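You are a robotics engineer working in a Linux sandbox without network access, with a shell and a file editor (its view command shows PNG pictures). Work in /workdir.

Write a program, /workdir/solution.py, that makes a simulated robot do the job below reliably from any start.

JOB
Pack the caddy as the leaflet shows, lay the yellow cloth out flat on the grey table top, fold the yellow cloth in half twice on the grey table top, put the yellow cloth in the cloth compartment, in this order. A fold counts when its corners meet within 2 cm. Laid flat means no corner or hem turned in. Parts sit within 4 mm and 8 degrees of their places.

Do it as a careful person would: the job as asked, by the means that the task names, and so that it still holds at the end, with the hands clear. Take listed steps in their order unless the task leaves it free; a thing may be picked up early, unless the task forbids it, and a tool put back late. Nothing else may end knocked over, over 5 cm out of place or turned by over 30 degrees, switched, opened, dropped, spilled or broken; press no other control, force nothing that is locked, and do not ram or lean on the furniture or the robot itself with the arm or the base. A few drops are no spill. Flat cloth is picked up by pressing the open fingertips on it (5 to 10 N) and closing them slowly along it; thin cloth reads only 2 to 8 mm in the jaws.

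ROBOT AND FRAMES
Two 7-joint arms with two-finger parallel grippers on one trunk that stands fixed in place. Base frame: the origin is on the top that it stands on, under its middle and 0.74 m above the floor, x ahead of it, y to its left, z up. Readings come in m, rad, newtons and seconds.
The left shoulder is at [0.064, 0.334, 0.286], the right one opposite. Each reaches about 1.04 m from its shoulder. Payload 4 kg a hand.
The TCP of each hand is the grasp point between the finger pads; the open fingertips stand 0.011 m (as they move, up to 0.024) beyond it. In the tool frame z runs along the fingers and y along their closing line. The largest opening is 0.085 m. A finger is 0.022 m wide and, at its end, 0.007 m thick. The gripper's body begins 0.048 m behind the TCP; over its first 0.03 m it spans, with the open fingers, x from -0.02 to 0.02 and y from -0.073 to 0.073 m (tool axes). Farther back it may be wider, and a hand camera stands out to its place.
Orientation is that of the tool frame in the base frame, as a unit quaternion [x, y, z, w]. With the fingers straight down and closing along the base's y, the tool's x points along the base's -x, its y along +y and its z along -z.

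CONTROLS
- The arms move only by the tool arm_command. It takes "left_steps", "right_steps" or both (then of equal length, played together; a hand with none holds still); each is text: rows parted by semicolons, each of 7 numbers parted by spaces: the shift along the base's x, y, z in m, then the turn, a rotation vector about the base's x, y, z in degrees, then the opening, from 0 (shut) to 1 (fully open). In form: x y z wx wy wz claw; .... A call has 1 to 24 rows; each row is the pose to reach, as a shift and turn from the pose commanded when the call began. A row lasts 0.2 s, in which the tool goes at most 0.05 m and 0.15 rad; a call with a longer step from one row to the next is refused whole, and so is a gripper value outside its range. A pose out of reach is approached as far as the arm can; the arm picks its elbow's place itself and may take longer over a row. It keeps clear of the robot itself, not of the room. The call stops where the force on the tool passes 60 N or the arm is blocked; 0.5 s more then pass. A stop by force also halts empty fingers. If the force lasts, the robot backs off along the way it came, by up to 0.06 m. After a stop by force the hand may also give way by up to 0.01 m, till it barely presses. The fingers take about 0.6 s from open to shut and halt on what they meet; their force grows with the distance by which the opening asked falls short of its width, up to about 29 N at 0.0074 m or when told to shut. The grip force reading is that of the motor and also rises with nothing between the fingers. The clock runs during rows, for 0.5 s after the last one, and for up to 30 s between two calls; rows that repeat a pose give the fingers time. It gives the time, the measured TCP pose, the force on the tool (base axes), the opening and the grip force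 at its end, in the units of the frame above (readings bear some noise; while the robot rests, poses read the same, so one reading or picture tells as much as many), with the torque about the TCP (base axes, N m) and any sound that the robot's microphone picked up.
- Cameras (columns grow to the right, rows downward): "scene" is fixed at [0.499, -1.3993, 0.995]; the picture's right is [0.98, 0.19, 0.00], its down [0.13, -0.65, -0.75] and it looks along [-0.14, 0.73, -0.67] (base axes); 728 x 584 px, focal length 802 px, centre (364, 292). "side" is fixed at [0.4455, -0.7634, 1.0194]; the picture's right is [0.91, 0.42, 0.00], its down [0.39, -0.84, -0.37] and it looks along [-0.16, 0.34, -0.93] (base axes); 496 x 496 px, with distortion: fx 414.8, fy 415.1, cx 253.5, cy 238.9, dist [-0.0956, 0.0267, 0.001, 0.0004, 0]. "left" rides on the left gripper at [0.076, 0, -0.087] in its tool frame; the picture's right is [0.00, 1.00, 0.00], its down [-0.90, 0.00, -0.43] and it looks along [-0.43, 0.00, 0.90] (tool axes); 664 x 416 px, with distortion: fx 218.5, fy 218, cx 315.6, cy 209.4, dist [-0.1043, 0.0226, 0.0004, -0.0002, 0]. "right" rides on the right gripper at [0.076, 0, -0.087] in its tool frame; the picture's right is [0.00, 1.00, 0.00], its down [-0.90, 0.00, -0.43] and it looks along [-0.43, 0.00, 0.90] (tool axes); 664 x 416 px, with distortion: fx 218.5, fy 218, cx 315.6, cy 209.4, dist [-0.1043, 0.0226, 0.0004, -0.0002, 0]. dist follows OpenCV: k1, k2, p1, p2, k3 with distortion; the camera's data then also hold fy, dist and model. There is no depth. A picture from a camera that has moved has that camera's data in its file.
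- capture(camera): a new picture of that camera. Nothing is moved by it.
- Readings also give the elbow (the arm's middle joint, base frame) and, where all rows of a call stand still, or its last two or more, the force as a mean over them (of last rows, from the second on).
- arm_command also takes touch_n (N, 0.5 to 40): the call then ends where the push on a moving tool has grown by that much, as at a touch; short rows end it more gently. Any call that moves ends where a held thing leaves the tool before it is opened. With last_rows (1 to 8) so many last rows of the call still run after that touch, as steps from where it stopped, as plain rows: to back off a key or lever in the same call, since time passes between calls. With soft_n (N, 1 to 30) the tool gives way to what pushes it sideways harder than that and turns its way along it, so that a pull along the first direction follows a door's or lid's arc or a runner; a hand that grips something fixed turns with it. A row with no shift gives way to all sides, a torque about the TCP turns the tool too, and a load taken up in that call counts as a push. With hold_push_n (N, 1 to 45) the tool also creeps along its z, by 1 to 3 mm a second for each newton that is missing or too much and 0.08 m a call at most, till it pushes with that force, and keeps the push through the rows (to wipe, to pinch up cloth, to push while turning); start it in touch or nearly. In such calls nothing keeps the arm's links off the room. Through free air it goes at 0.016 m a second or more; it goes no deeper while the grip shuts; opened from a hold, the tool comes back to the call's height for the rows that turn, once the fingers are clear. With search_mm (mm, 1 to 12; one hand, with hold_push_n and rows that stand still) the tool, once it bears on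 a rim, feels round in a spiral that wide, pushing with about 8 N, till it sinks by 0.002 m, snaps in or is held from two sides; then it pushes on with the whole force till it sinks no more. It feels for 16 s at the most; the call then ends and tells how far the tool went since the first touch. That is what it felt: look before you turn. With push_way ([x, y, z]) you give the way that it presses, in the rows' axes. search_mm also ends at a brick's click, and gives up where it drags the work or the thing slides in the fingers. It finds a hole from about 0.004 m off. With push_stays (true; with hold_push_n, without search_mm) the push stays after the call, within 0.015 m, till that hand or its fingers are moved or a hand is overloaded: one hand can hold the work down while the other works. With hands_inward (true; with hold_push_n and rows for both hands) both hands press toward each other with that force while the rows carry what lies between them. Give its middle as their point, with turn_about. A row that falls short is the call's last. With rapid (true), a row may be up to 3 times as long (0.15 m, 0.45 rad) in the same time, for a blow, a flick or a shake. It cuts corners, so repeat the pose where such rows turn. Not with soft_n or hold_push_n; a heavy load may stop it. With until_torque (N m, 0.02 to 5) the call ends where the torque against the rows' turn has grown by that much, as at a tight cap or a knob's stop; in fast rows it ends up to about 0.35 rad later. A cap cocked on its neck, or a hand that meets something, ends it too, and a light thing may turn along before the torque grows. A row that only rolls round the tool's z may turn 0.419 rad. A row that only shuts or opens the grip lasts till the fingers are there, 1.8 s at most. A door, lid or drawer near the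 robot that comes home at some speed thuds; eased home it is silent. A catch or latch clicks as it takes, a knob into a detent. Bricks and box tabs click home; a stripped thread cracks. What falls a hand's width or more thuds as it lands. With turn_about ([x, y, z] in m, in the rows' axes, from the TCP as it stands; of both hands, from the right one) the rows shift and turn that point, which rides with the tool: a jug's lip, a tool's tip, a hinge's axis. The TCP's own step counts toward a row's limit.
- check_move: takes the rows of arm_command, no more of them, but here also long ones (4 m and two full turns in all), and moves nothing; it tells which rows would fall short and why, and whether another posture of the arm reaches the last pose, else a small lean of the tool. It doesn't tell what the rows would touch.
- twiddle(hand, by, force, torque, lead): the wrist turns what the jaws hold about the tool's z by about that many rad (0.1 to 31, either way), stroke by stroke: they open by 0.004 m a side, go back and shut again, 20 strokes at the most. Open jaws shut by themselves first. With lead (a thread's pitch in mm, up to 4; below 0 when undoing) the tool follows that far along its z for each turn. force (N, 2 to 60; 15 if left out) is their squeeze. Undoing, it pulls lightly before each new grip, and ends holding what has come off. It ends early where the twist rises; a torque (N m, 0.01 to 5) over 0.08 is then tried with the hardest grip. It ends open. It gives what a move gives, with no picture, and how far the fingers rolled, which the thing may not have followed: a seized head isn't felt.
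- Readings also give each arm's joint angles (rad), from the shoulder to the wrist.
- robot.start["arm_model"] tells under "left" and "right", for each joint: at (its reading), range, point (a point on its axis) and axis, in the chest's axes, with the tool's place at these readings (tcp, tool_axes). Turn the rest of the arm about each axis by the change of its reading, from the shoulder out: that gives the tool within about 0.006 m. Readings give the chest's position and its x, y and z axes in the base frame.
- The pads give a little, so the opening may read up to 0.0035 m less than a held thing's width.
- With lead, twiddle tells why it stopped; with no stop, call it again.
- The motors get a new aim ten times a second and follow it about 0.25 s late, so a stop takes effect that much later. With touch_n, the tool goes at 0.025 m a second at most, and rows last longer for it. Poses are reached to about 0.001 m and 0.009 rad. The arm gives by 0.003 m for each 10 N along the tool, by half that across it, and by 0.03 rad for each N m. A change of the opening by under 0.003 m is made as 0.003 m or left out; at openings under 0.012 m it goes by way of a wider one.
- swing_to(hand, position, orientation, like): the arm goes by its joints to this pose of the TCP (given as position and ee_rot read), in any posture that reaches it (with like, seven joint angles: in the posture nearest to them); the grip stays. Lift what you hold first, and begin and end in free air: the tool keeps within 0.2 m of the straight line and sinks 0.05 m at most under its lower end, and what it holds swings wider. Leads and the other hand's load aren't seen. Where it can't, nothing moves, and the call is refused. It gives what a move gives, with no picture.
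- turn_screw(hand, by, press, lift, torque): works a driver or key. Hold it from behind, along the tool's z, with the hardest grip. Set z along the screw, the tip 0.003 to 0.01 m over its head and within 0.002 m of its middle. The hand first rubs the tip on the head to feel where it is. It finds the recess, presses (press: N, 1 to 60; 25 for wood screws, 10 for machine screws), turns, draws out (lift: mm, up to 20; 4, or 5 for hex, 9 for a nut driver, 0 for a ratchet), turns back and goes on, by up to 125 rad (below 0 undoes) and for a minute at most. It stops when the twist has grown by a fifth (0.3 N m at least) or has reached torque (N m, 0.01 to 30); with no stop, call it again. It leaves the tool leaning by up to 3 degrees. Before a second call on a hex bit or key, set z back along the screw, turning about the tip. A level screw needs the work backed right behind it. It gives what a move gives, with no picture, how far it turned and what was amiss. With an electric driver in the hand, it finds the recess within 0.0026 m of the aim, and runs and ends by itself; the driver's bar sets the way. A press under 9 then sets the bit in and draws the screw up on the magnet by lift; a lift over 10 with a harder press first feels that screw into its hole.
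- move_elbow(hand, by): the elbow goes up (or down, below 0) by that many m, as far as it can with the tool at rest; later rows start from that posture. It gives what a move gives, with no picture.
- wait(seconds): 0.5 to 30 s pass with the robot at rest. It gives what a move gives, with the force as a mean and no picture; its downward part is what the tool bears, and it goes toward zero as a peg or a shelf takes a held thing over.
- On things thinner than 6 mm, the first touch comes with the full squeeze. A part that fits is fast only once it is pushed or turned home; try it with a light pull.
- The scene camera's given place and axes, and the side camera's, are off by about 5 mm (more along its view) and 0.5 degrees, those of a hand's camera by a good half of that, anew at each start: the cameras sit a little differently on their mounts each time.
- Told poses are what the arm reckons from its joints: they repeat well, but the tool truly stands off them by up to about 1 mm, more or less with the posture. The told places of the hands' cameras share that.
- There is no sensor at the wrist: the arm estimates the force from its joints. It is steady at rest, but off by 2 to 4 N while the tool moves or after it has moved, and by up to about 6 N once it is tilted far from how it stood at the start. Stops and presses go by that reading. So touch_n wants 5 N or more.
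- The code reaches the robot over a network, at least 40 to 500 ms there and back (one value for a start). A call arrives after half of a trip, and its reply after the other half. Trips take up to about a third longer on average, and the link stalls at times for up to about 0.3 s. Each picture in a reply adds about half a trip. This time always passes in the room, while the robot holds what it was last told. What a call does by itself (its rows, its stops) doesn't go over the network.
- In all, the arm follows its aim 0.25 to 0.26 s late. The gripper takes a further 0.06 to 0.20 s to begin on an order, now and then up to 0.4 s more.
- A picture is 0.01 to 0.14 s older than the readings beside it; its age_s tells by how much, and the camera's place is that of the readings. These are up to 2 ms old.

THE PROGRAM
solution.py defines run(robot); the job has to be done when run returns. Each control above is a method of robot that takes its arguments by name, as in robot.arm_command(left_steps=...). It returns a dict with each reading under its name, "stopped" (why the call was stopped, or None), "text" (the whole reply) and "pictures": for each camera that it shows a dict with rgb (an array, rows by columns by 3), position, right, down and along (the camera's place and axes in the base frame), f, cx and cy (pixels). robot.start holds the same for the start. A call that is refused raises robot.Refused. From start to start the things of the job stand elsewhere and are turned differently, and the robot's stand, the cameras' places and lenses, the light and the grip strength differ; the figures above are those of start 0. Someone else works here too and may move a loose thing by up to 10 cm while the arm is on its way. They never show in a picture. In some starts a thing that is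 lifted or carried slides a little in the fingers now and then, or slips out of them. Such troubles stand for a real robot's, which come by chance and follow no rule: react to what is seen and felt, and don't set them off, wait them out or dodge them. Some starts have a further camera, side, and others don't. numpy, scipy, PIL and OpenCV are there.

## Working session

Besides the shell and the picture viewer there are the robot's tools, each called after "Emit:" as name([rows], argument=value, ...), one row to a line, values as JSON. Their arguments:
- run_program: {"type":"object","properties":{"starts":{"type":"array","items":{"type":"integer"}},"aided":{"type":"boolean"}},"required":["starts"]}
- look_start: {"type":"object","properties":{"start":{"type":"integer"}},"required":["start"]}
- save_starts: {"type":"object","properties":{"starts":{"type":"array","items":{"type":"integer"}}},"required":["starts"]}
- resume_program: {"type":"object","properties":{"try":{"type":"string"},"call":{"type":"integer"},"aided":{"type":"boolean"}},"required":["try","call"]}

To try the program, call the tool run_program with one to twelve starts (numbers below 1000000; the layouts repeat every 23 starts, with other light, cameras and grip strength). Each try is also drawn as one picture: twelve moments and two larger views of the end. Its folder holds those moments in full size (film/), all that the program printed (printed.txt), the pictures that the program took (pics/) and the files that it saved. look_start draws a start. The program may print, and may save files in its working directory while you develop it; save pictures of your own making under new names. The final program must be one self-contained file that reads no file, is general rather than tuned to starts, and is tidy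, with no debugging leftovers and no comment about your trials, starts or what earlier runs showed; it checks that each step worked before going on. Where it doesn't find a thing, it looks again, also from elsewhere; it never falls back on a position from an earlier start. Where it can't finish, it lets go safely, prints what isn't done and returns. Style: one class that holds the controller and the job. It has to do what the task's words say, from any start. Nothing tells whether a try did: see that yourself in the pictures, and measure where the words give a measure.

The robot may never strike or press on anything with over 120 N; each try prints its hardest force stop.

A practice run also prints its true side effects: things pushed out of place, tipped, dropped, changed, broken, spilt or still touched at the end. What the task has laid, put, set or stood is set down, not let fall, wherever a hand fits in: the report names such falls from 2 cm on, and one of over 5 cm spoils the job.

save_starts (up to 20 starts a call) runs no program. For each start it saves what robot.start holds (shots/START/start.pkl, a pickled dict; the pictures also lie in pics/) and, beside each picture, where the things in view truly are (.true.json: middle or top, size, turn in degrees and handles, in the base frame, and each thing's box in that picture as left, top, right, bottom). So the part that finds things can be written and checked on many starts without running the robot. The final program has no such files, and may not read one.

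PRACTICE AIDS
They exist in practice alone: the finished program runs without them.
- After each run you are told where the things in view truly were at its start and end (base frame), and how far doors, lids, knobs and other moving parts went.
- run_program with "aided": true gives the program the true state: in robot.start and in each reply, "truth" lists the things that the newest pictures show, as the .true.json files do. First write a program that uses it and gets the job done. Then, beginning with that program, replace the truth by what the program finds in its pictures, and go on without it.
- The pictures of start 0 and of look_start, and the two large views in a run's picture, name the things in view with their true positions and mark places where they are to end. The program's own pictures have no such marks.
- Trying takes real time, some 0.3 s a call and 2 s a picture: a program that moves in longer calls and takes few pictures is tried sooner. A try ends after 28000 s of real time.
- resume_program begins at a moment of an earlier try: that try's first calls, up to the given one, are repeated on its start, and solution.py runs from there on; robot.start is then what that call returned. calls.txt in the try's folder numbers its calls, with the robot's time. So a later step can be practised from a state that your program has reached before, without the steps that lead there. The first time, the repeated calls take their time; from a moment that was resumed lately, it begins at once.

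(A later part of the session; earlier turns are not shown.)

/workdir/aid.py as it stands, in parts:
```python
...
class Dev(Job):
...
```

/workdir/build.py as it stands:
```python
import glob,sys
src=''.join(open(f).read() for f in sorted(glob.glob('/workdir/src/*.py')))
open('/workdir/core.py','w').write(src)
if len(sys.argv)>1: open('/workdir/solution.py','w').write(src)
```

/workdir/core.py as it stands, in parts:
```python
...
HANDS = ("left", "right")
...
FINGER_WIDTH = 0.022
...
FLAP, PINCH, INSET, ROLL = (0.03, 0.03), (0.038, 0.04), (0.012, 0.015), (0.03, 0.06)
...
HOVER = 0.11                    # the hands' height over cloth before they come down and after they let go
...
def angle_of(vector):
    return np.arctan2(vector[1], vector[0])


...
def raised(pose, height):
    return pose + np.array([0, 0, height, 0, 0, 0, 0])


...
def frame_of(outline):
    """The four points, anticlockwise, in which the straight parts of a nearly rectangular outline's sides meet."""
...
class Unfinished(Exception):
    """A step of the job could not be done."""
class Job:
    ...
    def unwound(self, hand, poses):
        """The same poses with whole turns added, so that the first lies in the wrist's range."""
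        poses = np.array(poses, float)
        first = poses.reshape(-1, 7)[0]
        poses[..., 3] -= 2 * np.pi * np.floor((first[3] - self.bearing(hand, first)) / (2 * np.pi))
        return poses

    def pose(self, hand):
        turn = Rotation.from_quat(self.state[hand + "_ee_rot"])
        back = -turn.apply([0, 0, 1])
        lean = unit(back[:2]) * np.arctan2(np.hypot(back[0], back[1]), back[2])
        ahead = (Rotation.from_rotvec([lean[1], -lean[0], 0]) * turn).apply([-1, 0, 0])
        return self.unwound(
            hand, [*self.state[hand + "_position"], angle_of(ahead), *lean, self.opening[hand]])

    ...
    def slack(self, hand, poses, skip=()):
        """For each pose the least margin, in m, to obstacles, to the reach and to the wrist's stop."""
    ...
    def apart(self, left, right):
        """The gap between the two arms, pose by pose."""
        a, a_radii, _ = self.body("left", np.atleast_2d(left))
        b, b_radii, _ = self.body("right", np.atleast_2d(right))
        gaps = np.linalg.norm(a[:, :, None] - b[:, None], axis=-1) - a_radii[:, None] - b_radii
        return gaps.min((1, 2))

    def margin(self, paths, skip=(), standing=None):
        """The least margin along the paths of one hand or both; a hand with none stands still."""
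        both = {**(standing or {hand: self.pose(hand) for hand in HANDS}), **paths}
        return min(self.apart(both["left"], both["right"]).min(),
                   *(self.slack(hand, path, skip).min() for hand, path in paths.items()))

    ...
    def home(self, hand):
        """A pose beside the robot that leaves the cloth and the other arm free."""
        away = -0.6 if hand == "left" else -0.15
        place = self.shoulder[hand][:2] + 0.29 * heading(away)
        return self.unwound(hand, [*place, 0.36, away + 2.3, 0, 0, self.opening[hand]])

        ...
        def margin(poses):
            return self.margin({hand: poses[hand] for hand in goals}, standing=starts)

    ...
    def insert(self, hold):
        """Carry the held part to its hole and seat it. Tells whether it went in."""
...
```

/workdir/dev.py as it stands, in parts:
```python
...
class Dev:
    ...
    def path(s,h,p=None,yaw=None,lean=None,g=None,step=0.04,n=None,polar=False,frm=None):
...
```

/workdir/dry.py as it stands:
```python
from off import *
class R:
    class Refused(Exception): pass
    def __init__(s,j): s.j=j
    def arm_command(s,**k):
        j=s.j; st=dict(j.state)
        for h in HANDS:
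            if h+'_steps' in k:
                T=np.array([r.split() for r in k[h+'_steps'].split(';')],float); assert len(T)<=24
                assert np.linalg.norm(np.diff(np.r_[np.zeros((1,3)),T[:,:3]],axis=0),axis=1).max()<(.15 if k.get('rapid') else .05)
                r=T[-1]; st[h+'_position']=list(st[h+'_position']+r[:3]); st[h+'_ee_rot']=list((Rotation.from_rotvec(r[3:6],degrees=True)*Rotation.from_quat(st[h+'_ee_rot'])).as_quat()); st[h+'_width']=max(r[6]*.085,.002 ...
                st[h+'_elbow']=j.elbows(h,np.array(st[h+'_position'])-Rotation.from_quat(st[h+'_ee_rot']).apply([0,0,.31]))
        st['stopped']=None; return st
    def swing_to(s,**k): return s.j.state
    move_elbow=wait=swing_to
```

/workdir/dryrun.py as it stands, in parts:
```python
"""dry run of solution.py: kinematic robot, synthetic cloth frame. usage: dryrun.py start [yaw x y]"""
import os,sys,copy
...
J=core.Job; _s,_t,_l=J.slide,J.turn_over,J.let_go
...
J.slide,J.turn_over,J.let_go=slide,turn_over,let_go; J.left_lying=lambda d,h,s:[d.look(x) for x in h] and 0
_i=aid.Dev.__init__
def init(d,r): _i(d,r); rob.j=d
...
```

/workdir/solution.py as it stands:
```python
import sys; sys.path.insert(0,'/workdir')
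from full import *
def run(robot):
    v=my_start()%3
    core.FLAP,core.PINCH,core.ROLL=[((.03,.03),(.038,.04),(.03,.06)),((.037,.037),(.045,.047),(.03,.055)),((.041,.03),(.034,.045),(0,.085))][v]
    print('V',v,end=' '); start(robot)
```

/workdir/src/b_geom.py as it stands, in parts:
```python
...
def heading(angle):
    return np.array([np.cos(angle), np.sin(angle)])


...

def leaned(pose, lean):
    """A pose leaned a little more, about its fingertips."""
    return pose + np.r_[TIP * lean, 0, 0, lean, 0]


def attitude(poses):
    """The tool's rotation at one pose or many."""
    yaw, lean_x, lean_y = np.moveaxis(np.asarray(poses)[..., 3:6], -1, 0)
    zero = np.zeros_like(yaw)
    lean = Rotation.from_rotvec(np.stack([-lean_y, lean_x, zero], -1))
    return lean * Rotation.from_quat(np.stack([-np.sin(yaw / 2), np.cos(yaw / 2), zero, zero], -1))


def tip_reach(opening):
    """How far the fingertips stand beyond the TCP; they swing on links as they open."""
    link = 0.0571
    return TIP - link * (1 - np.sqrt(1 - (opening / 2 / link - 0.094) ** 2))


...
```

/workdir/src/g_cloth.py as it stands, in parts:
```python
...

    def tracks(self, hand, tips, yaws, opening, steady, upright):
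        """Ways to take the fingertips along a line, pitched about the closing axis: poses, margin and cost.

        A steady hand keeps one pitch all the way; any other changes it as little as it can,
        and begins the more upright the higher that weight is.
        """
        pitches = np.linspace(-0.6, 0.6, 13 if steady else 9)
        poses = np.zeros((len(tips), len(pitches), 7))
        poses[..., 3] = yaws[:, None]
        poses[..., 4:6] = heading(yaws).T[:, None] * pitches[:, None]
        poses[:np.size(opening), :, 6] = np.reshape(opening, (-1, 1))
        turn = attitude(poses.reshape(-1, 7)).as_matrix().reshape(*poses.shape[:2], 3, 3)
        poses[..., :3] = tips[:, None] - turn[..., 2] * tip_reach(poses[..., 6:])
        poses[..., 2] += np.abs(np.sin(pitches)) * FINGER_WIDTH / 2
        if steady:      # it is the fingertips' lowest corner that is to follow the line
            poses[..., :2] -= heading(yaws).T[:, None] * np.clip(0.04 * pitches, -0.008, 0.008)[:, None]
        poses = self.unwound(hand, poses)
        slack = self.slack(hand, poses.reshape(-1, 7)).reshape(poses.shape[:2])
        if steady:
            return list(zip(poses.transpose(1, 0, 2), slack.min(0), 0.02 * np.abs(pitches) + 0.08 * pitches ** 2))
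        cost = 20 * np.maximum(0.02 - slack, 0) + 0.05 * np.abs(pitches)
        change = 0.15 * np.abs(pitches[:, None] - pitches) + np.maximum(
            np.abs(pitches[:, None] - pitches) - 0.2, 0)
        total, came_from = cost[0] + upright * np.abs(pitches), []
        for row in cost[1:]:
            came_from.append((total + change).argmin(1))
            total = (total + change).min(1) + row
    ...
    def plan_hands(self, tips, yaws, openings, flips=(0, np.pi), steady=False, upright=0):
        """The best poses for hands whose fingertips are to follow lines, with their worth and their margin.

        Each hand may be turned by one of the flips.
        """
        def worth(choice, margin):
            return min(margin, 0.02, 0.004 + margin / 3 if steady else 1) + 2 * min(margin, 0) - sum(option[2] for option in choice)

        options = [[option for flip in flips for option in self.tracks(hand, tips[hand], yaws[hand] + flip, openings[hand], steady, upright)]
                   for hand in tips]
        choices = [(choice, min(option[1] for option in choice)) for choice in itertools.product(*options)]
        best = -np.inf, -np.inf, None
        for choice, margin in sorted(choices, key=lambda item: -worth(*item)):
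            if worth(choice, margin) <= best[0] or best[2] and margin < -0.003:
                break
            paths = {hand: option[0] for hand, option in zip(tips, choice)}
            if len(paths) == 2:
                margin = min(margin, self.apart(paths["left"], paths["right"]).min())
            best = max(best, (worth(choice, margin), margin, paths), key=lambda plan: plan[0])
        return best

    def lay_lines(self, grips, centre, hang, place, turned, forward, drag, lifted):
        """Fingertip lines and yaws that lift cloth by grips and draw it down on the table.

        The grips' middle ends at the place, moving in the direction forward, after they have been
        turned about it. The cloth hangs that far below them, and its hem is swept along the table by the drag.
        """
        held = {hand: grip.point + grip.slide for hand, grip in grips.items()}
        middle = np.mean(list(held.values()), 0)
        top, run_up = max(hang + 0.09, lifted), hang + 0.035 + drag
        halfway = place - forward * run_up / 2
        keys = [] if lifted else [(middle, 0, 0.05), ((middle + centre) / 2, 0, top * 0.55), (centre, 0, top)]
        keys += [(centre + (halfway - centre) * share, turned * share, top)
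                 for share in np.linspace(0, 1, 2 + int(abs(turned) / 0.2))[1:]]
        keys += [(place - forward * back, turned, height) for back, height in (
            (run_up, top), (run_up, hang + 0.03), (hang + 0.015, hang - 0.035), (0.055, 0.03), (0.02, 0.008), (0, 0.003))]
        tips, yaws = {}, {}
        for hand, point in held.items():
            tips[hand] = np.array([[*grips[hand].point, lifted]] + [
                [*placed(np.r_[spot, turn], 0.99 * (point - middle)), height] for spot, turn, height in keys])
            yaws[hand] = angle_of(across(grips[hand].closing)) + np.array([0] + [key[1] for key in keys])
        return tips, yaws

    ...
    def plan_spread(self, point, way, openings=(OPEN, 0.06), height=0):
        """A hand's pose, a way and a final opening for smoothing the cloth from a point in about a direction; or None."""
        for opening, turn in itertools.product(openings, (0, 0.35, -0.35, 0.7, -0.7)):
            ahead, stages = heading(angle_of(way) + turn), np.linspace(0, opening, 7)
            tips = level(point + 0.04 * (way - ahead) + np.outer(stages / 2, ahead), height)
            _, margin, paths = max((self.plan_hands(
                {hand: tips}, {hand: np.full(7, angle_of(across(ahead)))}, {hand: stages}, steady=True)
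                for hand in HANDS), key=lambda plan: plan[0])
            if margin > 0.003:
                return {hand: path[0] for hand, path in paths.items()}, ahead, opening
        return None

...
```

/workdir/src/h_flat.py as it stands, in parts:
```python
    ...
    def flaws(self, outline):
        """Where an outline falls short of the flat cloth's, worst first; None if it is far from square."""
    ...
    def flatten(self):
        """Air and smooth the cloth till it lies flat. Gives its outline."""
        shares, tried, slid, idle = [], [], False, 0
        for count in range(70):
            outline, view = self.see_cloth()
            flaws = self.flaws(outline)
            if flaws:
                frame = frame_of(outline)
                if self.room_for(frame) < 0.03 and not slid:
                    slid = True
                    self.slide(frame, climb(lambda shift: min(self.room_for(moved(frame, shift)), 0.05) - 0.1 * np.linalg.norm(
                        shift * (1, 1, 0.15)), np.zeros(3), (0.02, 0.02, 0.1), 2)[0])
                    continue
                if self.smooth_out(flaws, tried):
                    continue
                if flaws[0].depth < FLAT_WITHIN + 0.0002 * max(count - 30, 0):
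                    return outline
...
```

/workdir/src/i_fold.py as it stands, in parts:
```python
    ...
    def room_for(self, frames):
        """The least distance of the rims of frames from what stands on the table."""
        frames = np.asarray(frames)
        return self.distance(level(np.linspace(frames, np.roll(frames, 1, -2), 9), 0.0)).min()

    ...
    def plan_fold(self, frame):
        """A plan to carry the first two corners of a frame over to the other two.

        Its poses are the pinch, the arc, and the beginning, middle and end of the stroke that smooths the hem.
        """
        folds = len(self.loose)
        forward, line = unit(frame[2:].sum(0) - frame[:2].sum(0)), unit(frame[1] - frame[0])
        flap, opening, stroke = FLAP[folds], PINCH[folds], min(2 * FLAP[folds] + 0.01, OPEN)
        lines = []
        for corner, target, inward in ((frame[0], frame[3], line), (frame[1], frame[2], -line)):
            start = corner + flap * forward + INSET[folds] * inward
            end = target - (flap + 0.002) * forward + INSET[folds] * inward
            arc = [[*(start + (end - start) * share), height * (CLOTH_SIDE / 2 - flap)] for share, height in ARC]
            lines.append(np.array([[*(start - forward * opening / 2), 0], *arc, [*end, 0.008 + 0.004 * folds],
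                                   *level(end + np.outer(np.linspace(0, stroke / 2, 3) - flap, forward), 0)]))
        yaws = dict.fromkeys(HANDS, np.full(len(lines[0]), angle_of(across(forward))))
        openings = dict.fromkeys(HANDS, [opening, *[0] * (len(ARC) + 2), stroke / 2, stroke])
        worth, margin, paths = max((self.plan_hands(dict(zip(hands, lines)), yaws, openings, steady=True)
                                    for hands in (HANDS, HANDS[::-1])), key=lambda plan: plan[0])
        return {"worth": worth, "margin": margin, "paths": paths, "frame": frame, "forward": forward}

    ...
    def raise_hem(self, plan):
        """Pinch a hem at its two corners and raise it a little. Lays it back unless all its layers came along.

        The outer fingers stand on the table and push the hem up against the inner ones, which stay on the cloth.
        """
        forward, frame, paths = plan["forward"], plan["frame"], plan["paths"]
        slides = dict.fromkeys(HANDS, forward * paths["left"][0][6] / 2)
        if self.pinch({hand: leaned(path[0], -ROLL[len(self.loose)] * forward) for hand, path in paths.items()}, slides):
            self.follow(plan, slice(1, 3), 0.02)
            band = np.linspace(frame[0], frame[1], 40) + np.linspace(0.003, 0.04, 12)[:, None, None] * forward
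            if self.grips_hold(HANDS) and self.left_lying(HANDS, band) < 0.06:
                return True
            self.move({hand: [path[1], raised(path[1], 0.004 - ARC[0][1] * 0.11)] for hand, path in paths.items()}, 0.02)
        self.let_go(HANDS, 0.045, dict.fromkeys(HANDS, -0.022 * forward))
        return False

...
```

```bash
cd /workdir && kill -- -$(cat /tmp/bash_jobs.1000/8cb0ea3407e0/pid); python3 - <<'E'
s=open('dryrun.py').read()
s=s.replace("_i=aid.Dev.__init__","def air(d,*a,**k): raise core.Unfinished('AIR')\nJ.air=air\nif os.environ.get('HOOK'): exec(open(os.environ['HOOK']).read())\n_i=aid.Dev.__init__")
open('dryrun.py','w').write(s)
E
cat > /tmp/h.py <<'E'
_c=J.come_down
def come_down(d,poses,f):
    r=_c(d,poses,f)
    if not r:
        g={h:raised(p,HOVER-p[2]) for h,p in poses.items()}
        print('\nCD fail',{h:np.round(p,2) for h,p in poses.items()},'slack',[d.slack(h,p) for h,p in g.items()],d.margin({h:p[None] for h,p in g.items()}),'now',[np.round(d.pose(h),2) for h in HANDS]); raise core.Unfinished('x')
    return r
J.come_down=come_down
_g=J.get_ready
def get_ready(d,o,f,p):
    r=_g(d,o,f,p)
    if r is None:
        fr=f(frame_of(d.cloth))[0]; P=p(fr); print('\nNOPLAN',fr.mean(0),fr[0]-fr.mean(0),P['margin'],P['worth'],d.caddy,d.leaflet)
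        for h,q in P['paths'].items(): print(h,np.round(d.slack(h,q),3),np.round(np.hypot(*q[:,4:6].T),2))
    return r
J.get_ready=get_ready
_sl=J.slide
def slide2(d,fr,sh):
    c=d.cloth; _sl(d,fr,sh)
    if c is d.cloth: print('\nfrom',fr.mean(0),sh,np.degrees(angle_of(fr[1]-fr[0])))
J.slide=slide2
E
for k in 2 5 10 18 19; do echo; echo == $k; HOOK=/tmp/h.py timeout 100 python3 dryrun.py $k $((k*17%90)) .23 0.0 2>&1 | grep -E '^(CD|NOPLAN|from|left|right)' | cut -c1-330 | head -6; done
```

```text
== 2
CD fail {'right': array([ 0.23,  0.09,  0.01,  2.16, -0.  ,  0.  ,  0.08])} slack [array([0.0962])] -0.010678511152764664 now [array([0.3 , 0.17, 0.36, 1.7 , 0.  , 0.  , 0.08]), array([ 0.35, -0.37,  0.36,  2.15, -0.  , -0.  ,  0.08])]

== 5
CD fail {'left': array([0.4 , 0.11, 0.02, 2.47, 0.13, 0.  , 0.04]), 'right': array([ 0.31,  0.18,  0.02,  5.61, -0.1 ,  0.19,  0.04])} slack [array([-0.0108]), array([0.011])] -0.010822547473344102 now [array([ 0.3 ,  0.17,  0.36,  1.7 ,  0.  , -0.  ,  0.08]), array([ 0.35, -0.37,  0.36,  2.15,  0.  ,  0.  ,  0.08])]

== 10
CD fail {'right': array([ 0.22,  0.09,  0.01,  2.97, -0.  ,  0.  ,  0.08])} slack [array([0.0938])] -0.00738869814275063 now [array([ 0.3 ,  0.17,  0.36,  1.7 , -0.  ,  0.  ,  0.08]), array([ 0.35, -0.37,  0.36,  2.15,  0.  , -0.  ,  0.08])]

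== 18
CD fail {'right': array([ 0.24,  0.1 ,  0.01,  3.87, -0.  , -0.  ,  0.08])} slack [array([0.0963])] -0.02219932272592824 now [array([ 0.3 ,  0.17,  0.36,  1.7 , -0.  , -0.  ,  0.08]), array([ 0.35, -0.37,  0.36,  2.15, -0.  , -0.  ,  0.08])]

== 19
CD fail {'left': array([ 0.39,  0.13,  0.02,  2.54,  0.11, -0.01,  0.05]), 'right': array([ 0.3 ,  0.18,  0.02,  5.68, -0.13,  0.16,  0.05])} slack [array([-0.0067]), array([0.0281])] -0.006653276139805819 now [array([ 0.3 ,  0.17,  0.36,  1.7 ,  0.  , -0.  ,  0.08]), array([ 0.35, -0.37,  0.36,  2.15,  0.  ,  0.  ,  0.08])]
```

```bash
cd /workdir && python3 - <<'E'
def sub(f,a,b,n=1):
    s=open(f).read(); assert s.count(a)>=1,(f,a); open(f,'w').write(s.replace(a,b,n))
g='src/g_cloth.py'
sub(g,'''        slack = self.slack(hand, poses.reshape(-1, 7)).reshape(poses.shape[:2])
''','''        hovering = poses[[0, -1]]
        hovering[..., 2] = np.maximum(hovering[..., 2], HOVER)
        slack = self.slack(hand, np.r_[poses, hovering].reshape(-1, 7)).reshape(-1, len(pitches))
        slack, overhead = slack[:-2], slack[-2:]
        slack[[0, -1]] = np.minimum(slack[[0, -1]], overhead + 0.002)
''')
sub(g,'''            if len(paths) == 2:
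                margin = min(margin, self.apart(paths["left"], paths["right"]).min())
''','''            margin = min(margin, self.apart(*(paths.get(hand, self.home(hand)) for hand in HANDS)).min() - 0.015 * (len(paths) == 1))
''')
sub(g,'if worth(choice, margin) <= best[0] or best[2] and margin < -0.003:','if worth(choice, margin) <= best[0] or best[2] and margin < -0.003:')
E
python3 build.py; cat > dry_all.sh <<'E'
f(){ for k in $@; do echo $k $(HOOK=/tmp/h.py timeout 100 python3 dryrun.py $k $(((k*17+${Y:-0})%90)) .23 0.0 2>&1 | tr '\n' ' ' | sed -E 's/\| [-0-9, ]*(max 0 )?//g; s/w20(,20)? (lying 0.00 )?z [50,]*//g; s/sides.*z 50 50 50 50//; s/K -?[0-9].*max 0//; s/S[0-9]+ [0-9,]* 1.00//g; s/V . packed 0s ..//; s/\[[0-9]+\]//g; s/97g1//g; s/ ok//g; s/end 0s//; s/flat S.//'); done; }
f 0 2 4 6 8 10 12 14 16 18 20 22 > /tmp/d1.txt & f 1 3 5 7 9 11 13 15 17 19 21 > /tmp/d2.txt; wait; cut -c1-${W:-400} /tmp/d1.txt /tmp/d2.txt
E
time bash dry_all.sh
```

```text
0 >-9 f1 m31 p 0.0 0.1 >-51 f2 m8 p 0.2 0.1 stow m34 p0.00 DONE
2 > >13 f1 m4 p 0.0 0.2 >-38 f2 m8 p 0.1 0.2 stow >0 m23 p0.00 DONE
4 > >13 f1 m10 p 0.0 0.1 >-81 f2 m6 p 0.2 0.1 stow m34 p0.30 DONE
6 > >-1 f1 m20 p 0.0 0.1 >-90 f2 m8 p 0.1 0.2 stow m34 p0.00 DONE
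8 > f1 m17 p 0.0 0.1 >-26 f2 m8 p 0.1 0.2 stow >0 m23 p0.00 DONE
10 > >0 f1 m0 p 0.0 0.0 >109 f2 m6 p 0.1 0.2 stow >0 m23 p0.00 DONE
12 > >-13 f1 m8 p 0.0 0.1 >-90 f2 m8 p 0.2 0.1 stow m10 p0.30 DONE
14 > >26 f1 m-0 p 0.1 0.1 >90 f2 m1 p 0.2 0.0 stow m16 p0.45 DONE
16 >-2 f1 m15 p 0.0 0.0 >69 f2 m6 p 0.2 0.1 stow m30 p0.60 DONE
18 > >57 f1 m9 p 0.0 0.0 >77 f2 m11 p 0.3 0.0 stow m12 p0.45 DONE
20 > >9 f1 m36 p 0.1 0.0 >-50 f2 m8 p 0.1 0.2 stow m16 p0.00 DONE
22 > f1 m6 p 0.3 0.0 >93 f2 m6 p 0.1 0.2 stow m30 p0.15 DONE
1 > f1 m8 p 0.1 0.0 >59 f2 m6 p 0.2 0.1 stow m28 p0.30 DONE
3 > >19 f1 m16 p 0.0 0.0 >90 f2 m8 p 0.2 0.1 stow m24 p0.30 DONE
5 >-9 f1 m14 p 0.0 0.0 >65 f2 m8 p 0.1 0.2 CD fail {'left': array([0.4 , 0.11, 0.02, 2.47, 0.13, 0. , 0.04]), 'right': array([ 0.31, 0.18, 0.02, 5.61, -0.1 , 0.19, 0.04])} slack [array([-0.0108]), array([0.011])] -0.010822547473344102 now [array([ 0.3 , 0.17, 0.36, 1.7 , 0. , -0. , 0.08]), array([ 0.35, -0.37, 0.36, 2.15, 0. , 0. , 0.08])] Not done: lay out, fold and stow the cloth (x).
7 > >-18 f1 m24 p 0.0 0.1 >73 f2 m6 p 0.1 0.2 stow m33 p0.00 DONE
9 > >9 f1 m27 p 0.0 0.0 >80 f2 m8 p 0.2 0.1 stow m21 p0.00 DONE
11 > f1 m11 p 0.1 0.0 >69 f2 m8 p 0.2 0.1 stow m34 p0.30 DONE
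13 > >46 f1 m37 p 0.1 0.0 >-47 f2 m6 p 0.1 0.2 stow m17 p0.00 DONE
15 > >4 f1 m11 p 0.0 0.0 >84 f2 m8 p 0.2 0.1 stow m21 p0.15 DONE
17 > >-9 f1 m11 p 0.0 0.0 >80 f2 m8 p 0.2 0.1 stow m21 p0.15 DONE
19 > >4 f1 m12 p 0.0 0.0 >68 f2 m6 p 0.1 0.2 CD fail {'left': array([ 0.39, 0.13, 0.02, 2.54, 0.11, -0.01, 0.05]), 'right': array([ 0.3 , 0.18, 0.02, 5.68, -0.13, 0.16, 0.05])} slack [array([-0.0067]), array([0.0281])] -0.006653276139805819 now [array([ 0.3 , 0.17, 0.36, 1.7 , 0. , -0. , 0.08]), array([ 0.35, -0.37, 0.36, 2.15, 0. , 0. , 0.08])] Not done: lay out, fold and stow the cloth (x).
21 >-34 f1 m23 p 0.0 0.0 >-23 f2 m8 p 0.2 0.1 stow >-13 CD fail {'right': array([ 0.31, 0.02, 0.01, 4.23, -0. , -0. , 0.08])} slack [array([0.1044])] -0.008932739338131962 now [array([ 0.3 , 0.17, 0.36, 1.7 , -0. , 0. , 0.08]), array([ 0.35, -0.37, 0.36, 2.15, -0. , 0. , 0.07])] Not done: lay out, fold and stow the cloth (x).
real	2m42.513s
user	5m5.016s
sys	0m2.484s
```

```bash
cd /workdir && python3 - <<'E'
def sub(f,a,b,n=1):
    s=open(f).read(); assert s.count(a)>=1,(f,a); open(f,'w').write(s.replace(a,b,n))
g='src/g_cloth.py'
s=open(g).read(); a=s.index('    def tracks'); b=s.index('    def lay_lines')
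s=s[:a]+'''    def tracks(self, hand, tips, yaws, opening, steady=False, upright=0, first_lean=(0, 0)):
        """Ways to take the fingertips along a line, pitched about the closing axis: poses, margin and cost.

        A steady hand keeps one pitch all the way. Any other changes it as little as it can, and begins
        the more upright the higher that weight is.
        """
        pitches = np.linspace(-0.6, 0.6, 13 if steady else 9)
        poses = np.zeros((len(tips), len(pitches), 7))
        poses[..., 3] = yaws[:, None]
        poses[..., 4:6] = heading(yaws).T[:, None] * pitches[:, None]
        poses[0, :, 4:6] += first_lean
        poses[:np.size(opening), :, 6] = np.reshape(opening, (-1, 1))
        turn = attitude(poses.reshape(-1, 7)).as_matrix().reshape(*poses.shape[:2], 3, 3)
        poses[..., :3] = tips[:, None] - turn[..., 2] * tip_reach(poses[..., 6:])
        poses[..., 2] += np.abs(np.sin(pitches)) * FINGER_WIDTH / 2
        if steady:      # it is the fingertips' lowest corner that is to follow the line
            poses[..., :2] -= heading(yaws).T[:, None] * np.clip(0.04 * pitches, -0.008, 0.008)[:, None]
        poses = self.unwound(hand, poses)
        slack = self.slack(hand, from_above(poses).reshape(-1, 7)).reshape(-1, len(pitches))
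        slack[[1, -2]] = np.minimum(slack[[1, -2]], slack[[0, -1]] + 0.002)
        slack = slack[1:-1]
        if steady:
            return list(zip(poses.transpose(1, 0, 2), slack.min(0), 0.02 * np.abs(pitches) + 0.08 * pitches ** 2))
        cost = 20 * np.maximum(0.02 - slack, 0) + 0.05 * np.abs(pitches)
        change = 0.15 * np.abs(pitches[:, None] - pitches) + np.maximum(
            np.abs(pitches[:, None] - pitches) - 0.2, 0)
        total, came_from = cost[0] + upright * np.abs(pitches), []
        for row in cost[1:]:
            came_from.append((total + change).argmin(1))
            total = (total + change).min(1) + row
        chosen = [total.argmin()]
        for links in came_from[::-1]:
            chosen.insert(0, links[chosen[0]])
        picked = np.arange(len(tips)), chosen
        return [(poses[picked], slack[picked].min(),
                 0.02 * total.min() / len(tips) + 0.025 * upright * abs(pitches[chosen[0]]))]

    def plan_hands(self, tips, yaws, openings, flips=(0, np.pi), **manner):
        """The best poses for hands whose fingertips are to follow lines, with their worth and their margin.

        Each hand may be turned by one of the flips; a hand without a line waits at its home.
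        """
        def worth(choice, margin):
            room = min(margin, 0.02, 0.004 + margin / 3 if manner.get("steady") else 1)
            return room + 2 * min(margin, 0) - sum(option[2] for option in choice)

        options = [[option for flip in flips
                    for option in self.tracks(hand, tips[hand], yaws[hand] + flip, openings[hand], **manner)]
                   for hand in tips]
        choices = [(choice, min(option[1] for option in choice)) for choice in itertools.product(*options)]
        best = -np.inf, -np.inf, None
        for choice, margin in sorted(choices, key=lambda item: -worth(*item)):
            if worth(choice, margin) <= best[0] or best[2] and margin < -0.003:
                break
            paths = {hand: option[0] for hand, option in zip(tips, choice)}
            margin = min(margin, self.apart(*(from_above(paths[hand]) if hand in paths else self.home(hand)
                                              for hand in HANDS)).min())
            best = max(best, (worth(choice, margin), margin, paths), key=lambda plan: plan[0])
        return best

'''+s[b:]
open(g,'w').write(s)
sub('src/b_geom.py','def leaned(pose, lean):','''def from_above(poses):
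    """Poses with one more at each end, at which the hand hovers over them."""
    poses = np.concatenate([poses[:1], poses, poses[-1:]])
    poses[[0, -1], ..., 2] = np.maximum(poses[[0, -1], ..., 2], HOVER)
    return poses


def leaned(pose, lean):''')
i='src/i_fold.py'
sub(i,'''        worth, margin, paths = max((self.plan_hands(dict(zip(hands, lines)), yaws, openings, steady=True)
                                    for hands in (HANDS, HANDS[::-1])), key=lambda plan: plan[0])''','''        worth, margin, paths = max((self.plan_hands(
            dict(zip(hands, lines)), yaws, openings, steady=True, first_lean=-ROLL[folds] * forward)
            for hands in (HANDS, HANDS[::-1])), key=lambda plan: plan[0])''')
sub(i,'{hand: leaned(path[0], -ROLL[len(self.loose)] * forward) for hand, path in paths.items()}','{hand: path[0] for hand, path in paths.items()}')
sub('src/h_flat.py','if self.room_for(frame) < 0.03 and not slid:','if flaws[0].depth > 0.007 and self.room_for(frame) < 0.03 and not slid:')
E
python3 build.py; Y=30 bash dry_all.sh
```

```text
0 >-47 f1 m21 p 0.0 0.0 >-60 f2 m8 p 0.2 0.1 stow >-4 m21 p0.00 DONE
2 >26 f1 m17 p 0.0 0.1 >-86 f2 m8 p 0.2 0.1 stow >0 m25 p0.00 DONE
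4 >-12 f1 m9 p 0.2 0.0 >-81 f2 m6 p 0.2 0.1 stow m19 p0.00 DONE
6 >48 f1 m6 p 0.0 0.0 >-47 f2 m8 p 0.1 0.2 stow >-0 m24 p0.00 DONE
8 >5 f1 m40 p 0.0 0.1 >-38 f2 m8 p 0.2 0.1 stow m23 p0.00 DONE
10 >-11 f1 m4 p 0.0 0.1 >77 >4 f2 m6 p 0.2 0.1 stow >21 m22 p0.00 DONE
12 >40 f1 m6 p 0.0 0.1 >-94 f2 m8 p 0.2 0.1 stow >0 m22 p0.00 DONE
14 f1 m3 p 0.2 0.2 >-7 f2 m0 p 0.2 0.1 stow >38 m20 p0.00 DONE
16 >-41 f1 m24 p 0.0 0.1 >-47 f2 m6 p 0.1 0.2 stow m34 p0.00 DONE
18 >24 f1 m14 p 0.0 0.1 >86 f2 m8 p 0.2 0.1 stow >21 m21 p0.00 DONE
20 >-19 f1 m35 p 0.0 0.1 >-43 f2 m8 p 0.1 0.2 stow m34 p0.00 DONE
22 >55 f1 m7 p 0.2 0.0 >81 f2 m6 p 0.2 0.1 stow >0 m22 p0.00 DONE
1 >34 f1 m29 p 0.1 0.0 >69 f2 m6 p 0.1 0.2 stow >-51 m21 p0.00 DONE
3 >9 f1 m15 p 0.0 0.0 >90 f2 m8 p 0.2 0.1 stow >21 m22 p0.00 DONE
5 >-38 f1 m30 p 0.2 0.0 >-77 f2 m8 p 0.1 0.2 stow >0 m21 p0.00 DONE
7 >31 f1 m19 p 0.0 0.0 >56 f2 m6 p 0.1 0.2 stow m34 p0.00 DONE
9 >-12 f1 m34 p 0.1 0.0 >69 f2 m8 p 0.1 0.2 stow m21 p0.00 DONE
11 >-41 f1 m5 p 0.1 0.0 >-81 f2 m8 p 0.1 0.2 stow >0 m26 p0.00 DONE
13 >-13 f1 m22 p 0.0 0.0 >23 f2 m6 p 0.1 0.2 stow >-73 m21 p0.00 DONE
15 >-11 f1 m13 p 0.0 0.1 >-86 f2 m8 p 0.2 0.1 stow >-0 m21 p0.00 DONE
17 >41 f1 m17 p 0.0 0.1 >-86 f2 m8 p 0.2 0.1 stow >-0 m25 p0.00 DONE
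19 >4 f1 m22 p 0.1 0.0 >67 f2 m6 p 0.1 0.2 stow >-56 m21 p0.00 DONE
21 >29 f1 m20 p 0.0 0.0 >-47 f2 m8 p 0.2 0.1 stow >0 m25 p0.00 DONE
```

```bash
cd /workdir && ls && wc -l src/*.py && cat solution.py && cat full.py
```

```text
__pycache__
aid.py
build.py
ca.py
core.py
crop.py
dev.py
dry.py
dry_all.sh
dryrun.py
fake.py
fk.py
full.py
fv.py
hv.py
lab.py
m1.py
mont.py
off.py
pick.py
pics
pk.py
pv.py
q.bak
queue.txt
runs
shots
show.py
solution.py
src
src_bak_034
src_bak_035
src_bak_037
src_bak_041
src_bak_045
src_bak_061
start0
sv.py
t1.py
t10.py
t11.py
t12.py
t13.py
t14.py
t15.py
t16.py
t17.py
t18.py
t19.py
t2.py
t20.py
t21.py
t22.py
t23.py
t24.py
t25.py
t26.py
t27.py
t28.py
t3.py
t4.py
t5.py
t6.py
t7.py
t8.py
t9.py
top.py
v
   104 src/a_head.py
   175 src/b_geom.py
   304 src/c_control.py
   106 src/d_sight.py
   154 src/e_room.py
   358 src/f_pack.py
   188 src/f_parts.py
   251 src/g_cloth.py
   198 src/h_flat.py
   213 src/i_fold.py
     4 src/z_tail.py
  2055 total
import sys; sys.path.insert(0,'/workdir')
from full import *
def run(robot):
    v=my_start()%3
    core.FLAP,core.PINCH,core.ROLL=[((.03,.03),(.038,.04),(.03,.06)),((.037,.037),(.045,.047),(.03,.055)),((.041,.03),(.034,.045),(0,.085))][v]
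    print('V',v,end=' '); start(robot)
"""the whole job with a compact trace"""
from aid import *
import core
def mm(x): return ' '.join(','.join(str(int(round(v*1000))) for v in np.atleast_1d(r)) for r in x)
class D(Dev):
    n=0; CAP=1150; TWICE=True
    def C(s): return np.array(s.truth['yellow cloth']['own_corners'])
    def scene(s,tag): s.tag=tag; s.robot.capture(camera='scene'); s.tag=''
    def see_cloth(s,*a,**k):
        if s.state['time']>s.CAP: raise Unfinished('time cap')
        s.tag=f'S{s.n}'; o,v=Dev.see_cloth(s,*a,**k); s.shots[-1]['outline']=o; s.tag=''; s.shot=s.shots[-1]; s.n+=1
        if s.flat:
            f=s.flaws(o); print(f" {area_of(o)/.285**2*100:.0f}"+(f"g{f[0].depth*1000:.0f}" if f else ''),end='')
        return o,v
    flat=False
    def pack(s):
        Dev.pack(s); print(f"packed {s.state['time']:.0f}s",[n[:5] for n in s.fallen],end='')
    def flatten(s):
        s.flat=True; o=Dev.flatten(s); s.flat=False; C=s.C()
        print(f"\nflat[{s.robot.n}] S{s.n-1} sides",mm(sides_of(C[:,:2])),'z',mm(C[:,2]),end=''); return o
    def spread(s,*a):
        if s.flat: print('s',end='')
        Dev.spread(s,*a)
    def slide(s,fr,sh): print('>' if s.flat else f' >{np.degrees(sh[2]):.0f}',end=''); Dev.slide(s,fr,sh)
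    def air(s,plan,smooth=True):
        s.shot['grips']=list(plan['grips'].values()); print('F' if not smooth else 'aA'[len(plan['grips'])-1],end=''); Dev.air(s,plan,smooth)
    def lay(s,plan,*a):
        r=Dev.lay(s,plan,*a)
        if not r: print('!',end='')
        return r
    def raise_hem(s,plan):
        s.plan=plan; C=s.C(); s.near=[i for i in range(4) if (C[i,:2]-plan['frame'].mean(0))@plan['forward']<0]; s.C0=C
        print(f"\nf{len(s.loose)+1}[{s.robot.n}] m{plan['margin']*1000:.0f} p",*[f"{np.hypot(*p[0][4:6]):.1f}" for p in plan['paths'].values()],end='')
        r=Dev.raise_hem(s,plan); print('' if r else ' MISS',end=''); return r
    def left_lying(s,hands,spots):
        s.tag='low'; x=Dev.left_lying(s,hands,spots); s.tag=''; s.shots[-1]['spots']=spots; C=s.C()
        print(f" w{mm([[s.width(h)*10 for h in HANDS]])} lying {x:.2f} z",mm([C[s.near,2]]),end='')
        return x if not s.USE_TRUTH else float(C[s.near,2].min()<.03)
    USE_TRUTH=True
    def offsets(s):
        C=s.C(); f=s.plan['forward']; far=[i for i in range(4) if i not in s.near]
        if len(s.loose)==1:
            R=[]
            for i in s.near:
                j=min(far,key=lambda j:np.linalg.norm(C[i]-C[j])); e=(C[i]-C[j])[:2]; out=across(f)*np.sign((C[j]-C.mean(0))[:2]@across(f))
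                R.append((e@f,e@out,C[i,2]))
            return mm(R)
        E=C[:,:2]-C[far,:2].mean(0); return mm(np.c_[E@f,E@s.loose[0],C[:,2]][far+s.near])+f' max {s.worst():.0f}'
    def worst(s): C=s.C(); return np.linalg.norm(C[:,None,:2]-C[:,:2],axis=2).max()*1000
    def close(s,tag):
        for h in HANDS: s.cap(h,tag)
    def turn_over(s,plan):
        r=Dev.turn_over(s,plan); s.close(f'w{len(s.loose)}a'); print(' |',s.offsets(),'' if r else 'LOST',end='')
        if r and s.TWICE:
            s.spread({h:p[-3] for h,p in plan['paths'].items()},plan['forward'],plan['paths']['left'][-1][6]); s.close(f'w{len(s.loose)}b'); print('|',s.offsets(),end='')
        return r
    def has_size(s,o):
        r=Dev.has_size(s,o); fr=frame_of(o); print(f' | S{s.n-1}',mm([sides_of(fr)]),f'{area_of(o)/area_of(fr):.2f}','ok' if r else 'BAD',end=''); return r
    def follow(s,plan,part,step):
        Dev.follow(s,plan,part,step)
        if len(s.loose)==2 and list(plan['paths'])==['right']:
            if part==slice(1,3):
                s.close('K'); s.scene('K'); print(f" m{plan['margin']*1000:.0f} p{np.hypot(*plan['paths']['right'][0][4:6]):.2f} w{s.width('right')*1e4:.0f} z",mm([s.C()[:,2]]),end='')
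    def stow(s,o):
        print(f'\nstow[{s.robot.n}]',end=''); r=Dev.stow(s,o); C=s.C()
        print(' K',mm(np.c_[s.in_caddy(C[:,:2])-BAY_MIDDLE,C[:,2]]),f'max {s.worst():.0f}','DONE' if r else 'redo',end=''); return r
def start(robot,**k):
    d=D(robot); vars(d).update(k)
    try: d.run()
    except Exception: traceback.print_exc()
    print(f" end {d.state['time']:.0f}s"); d.dump()
```

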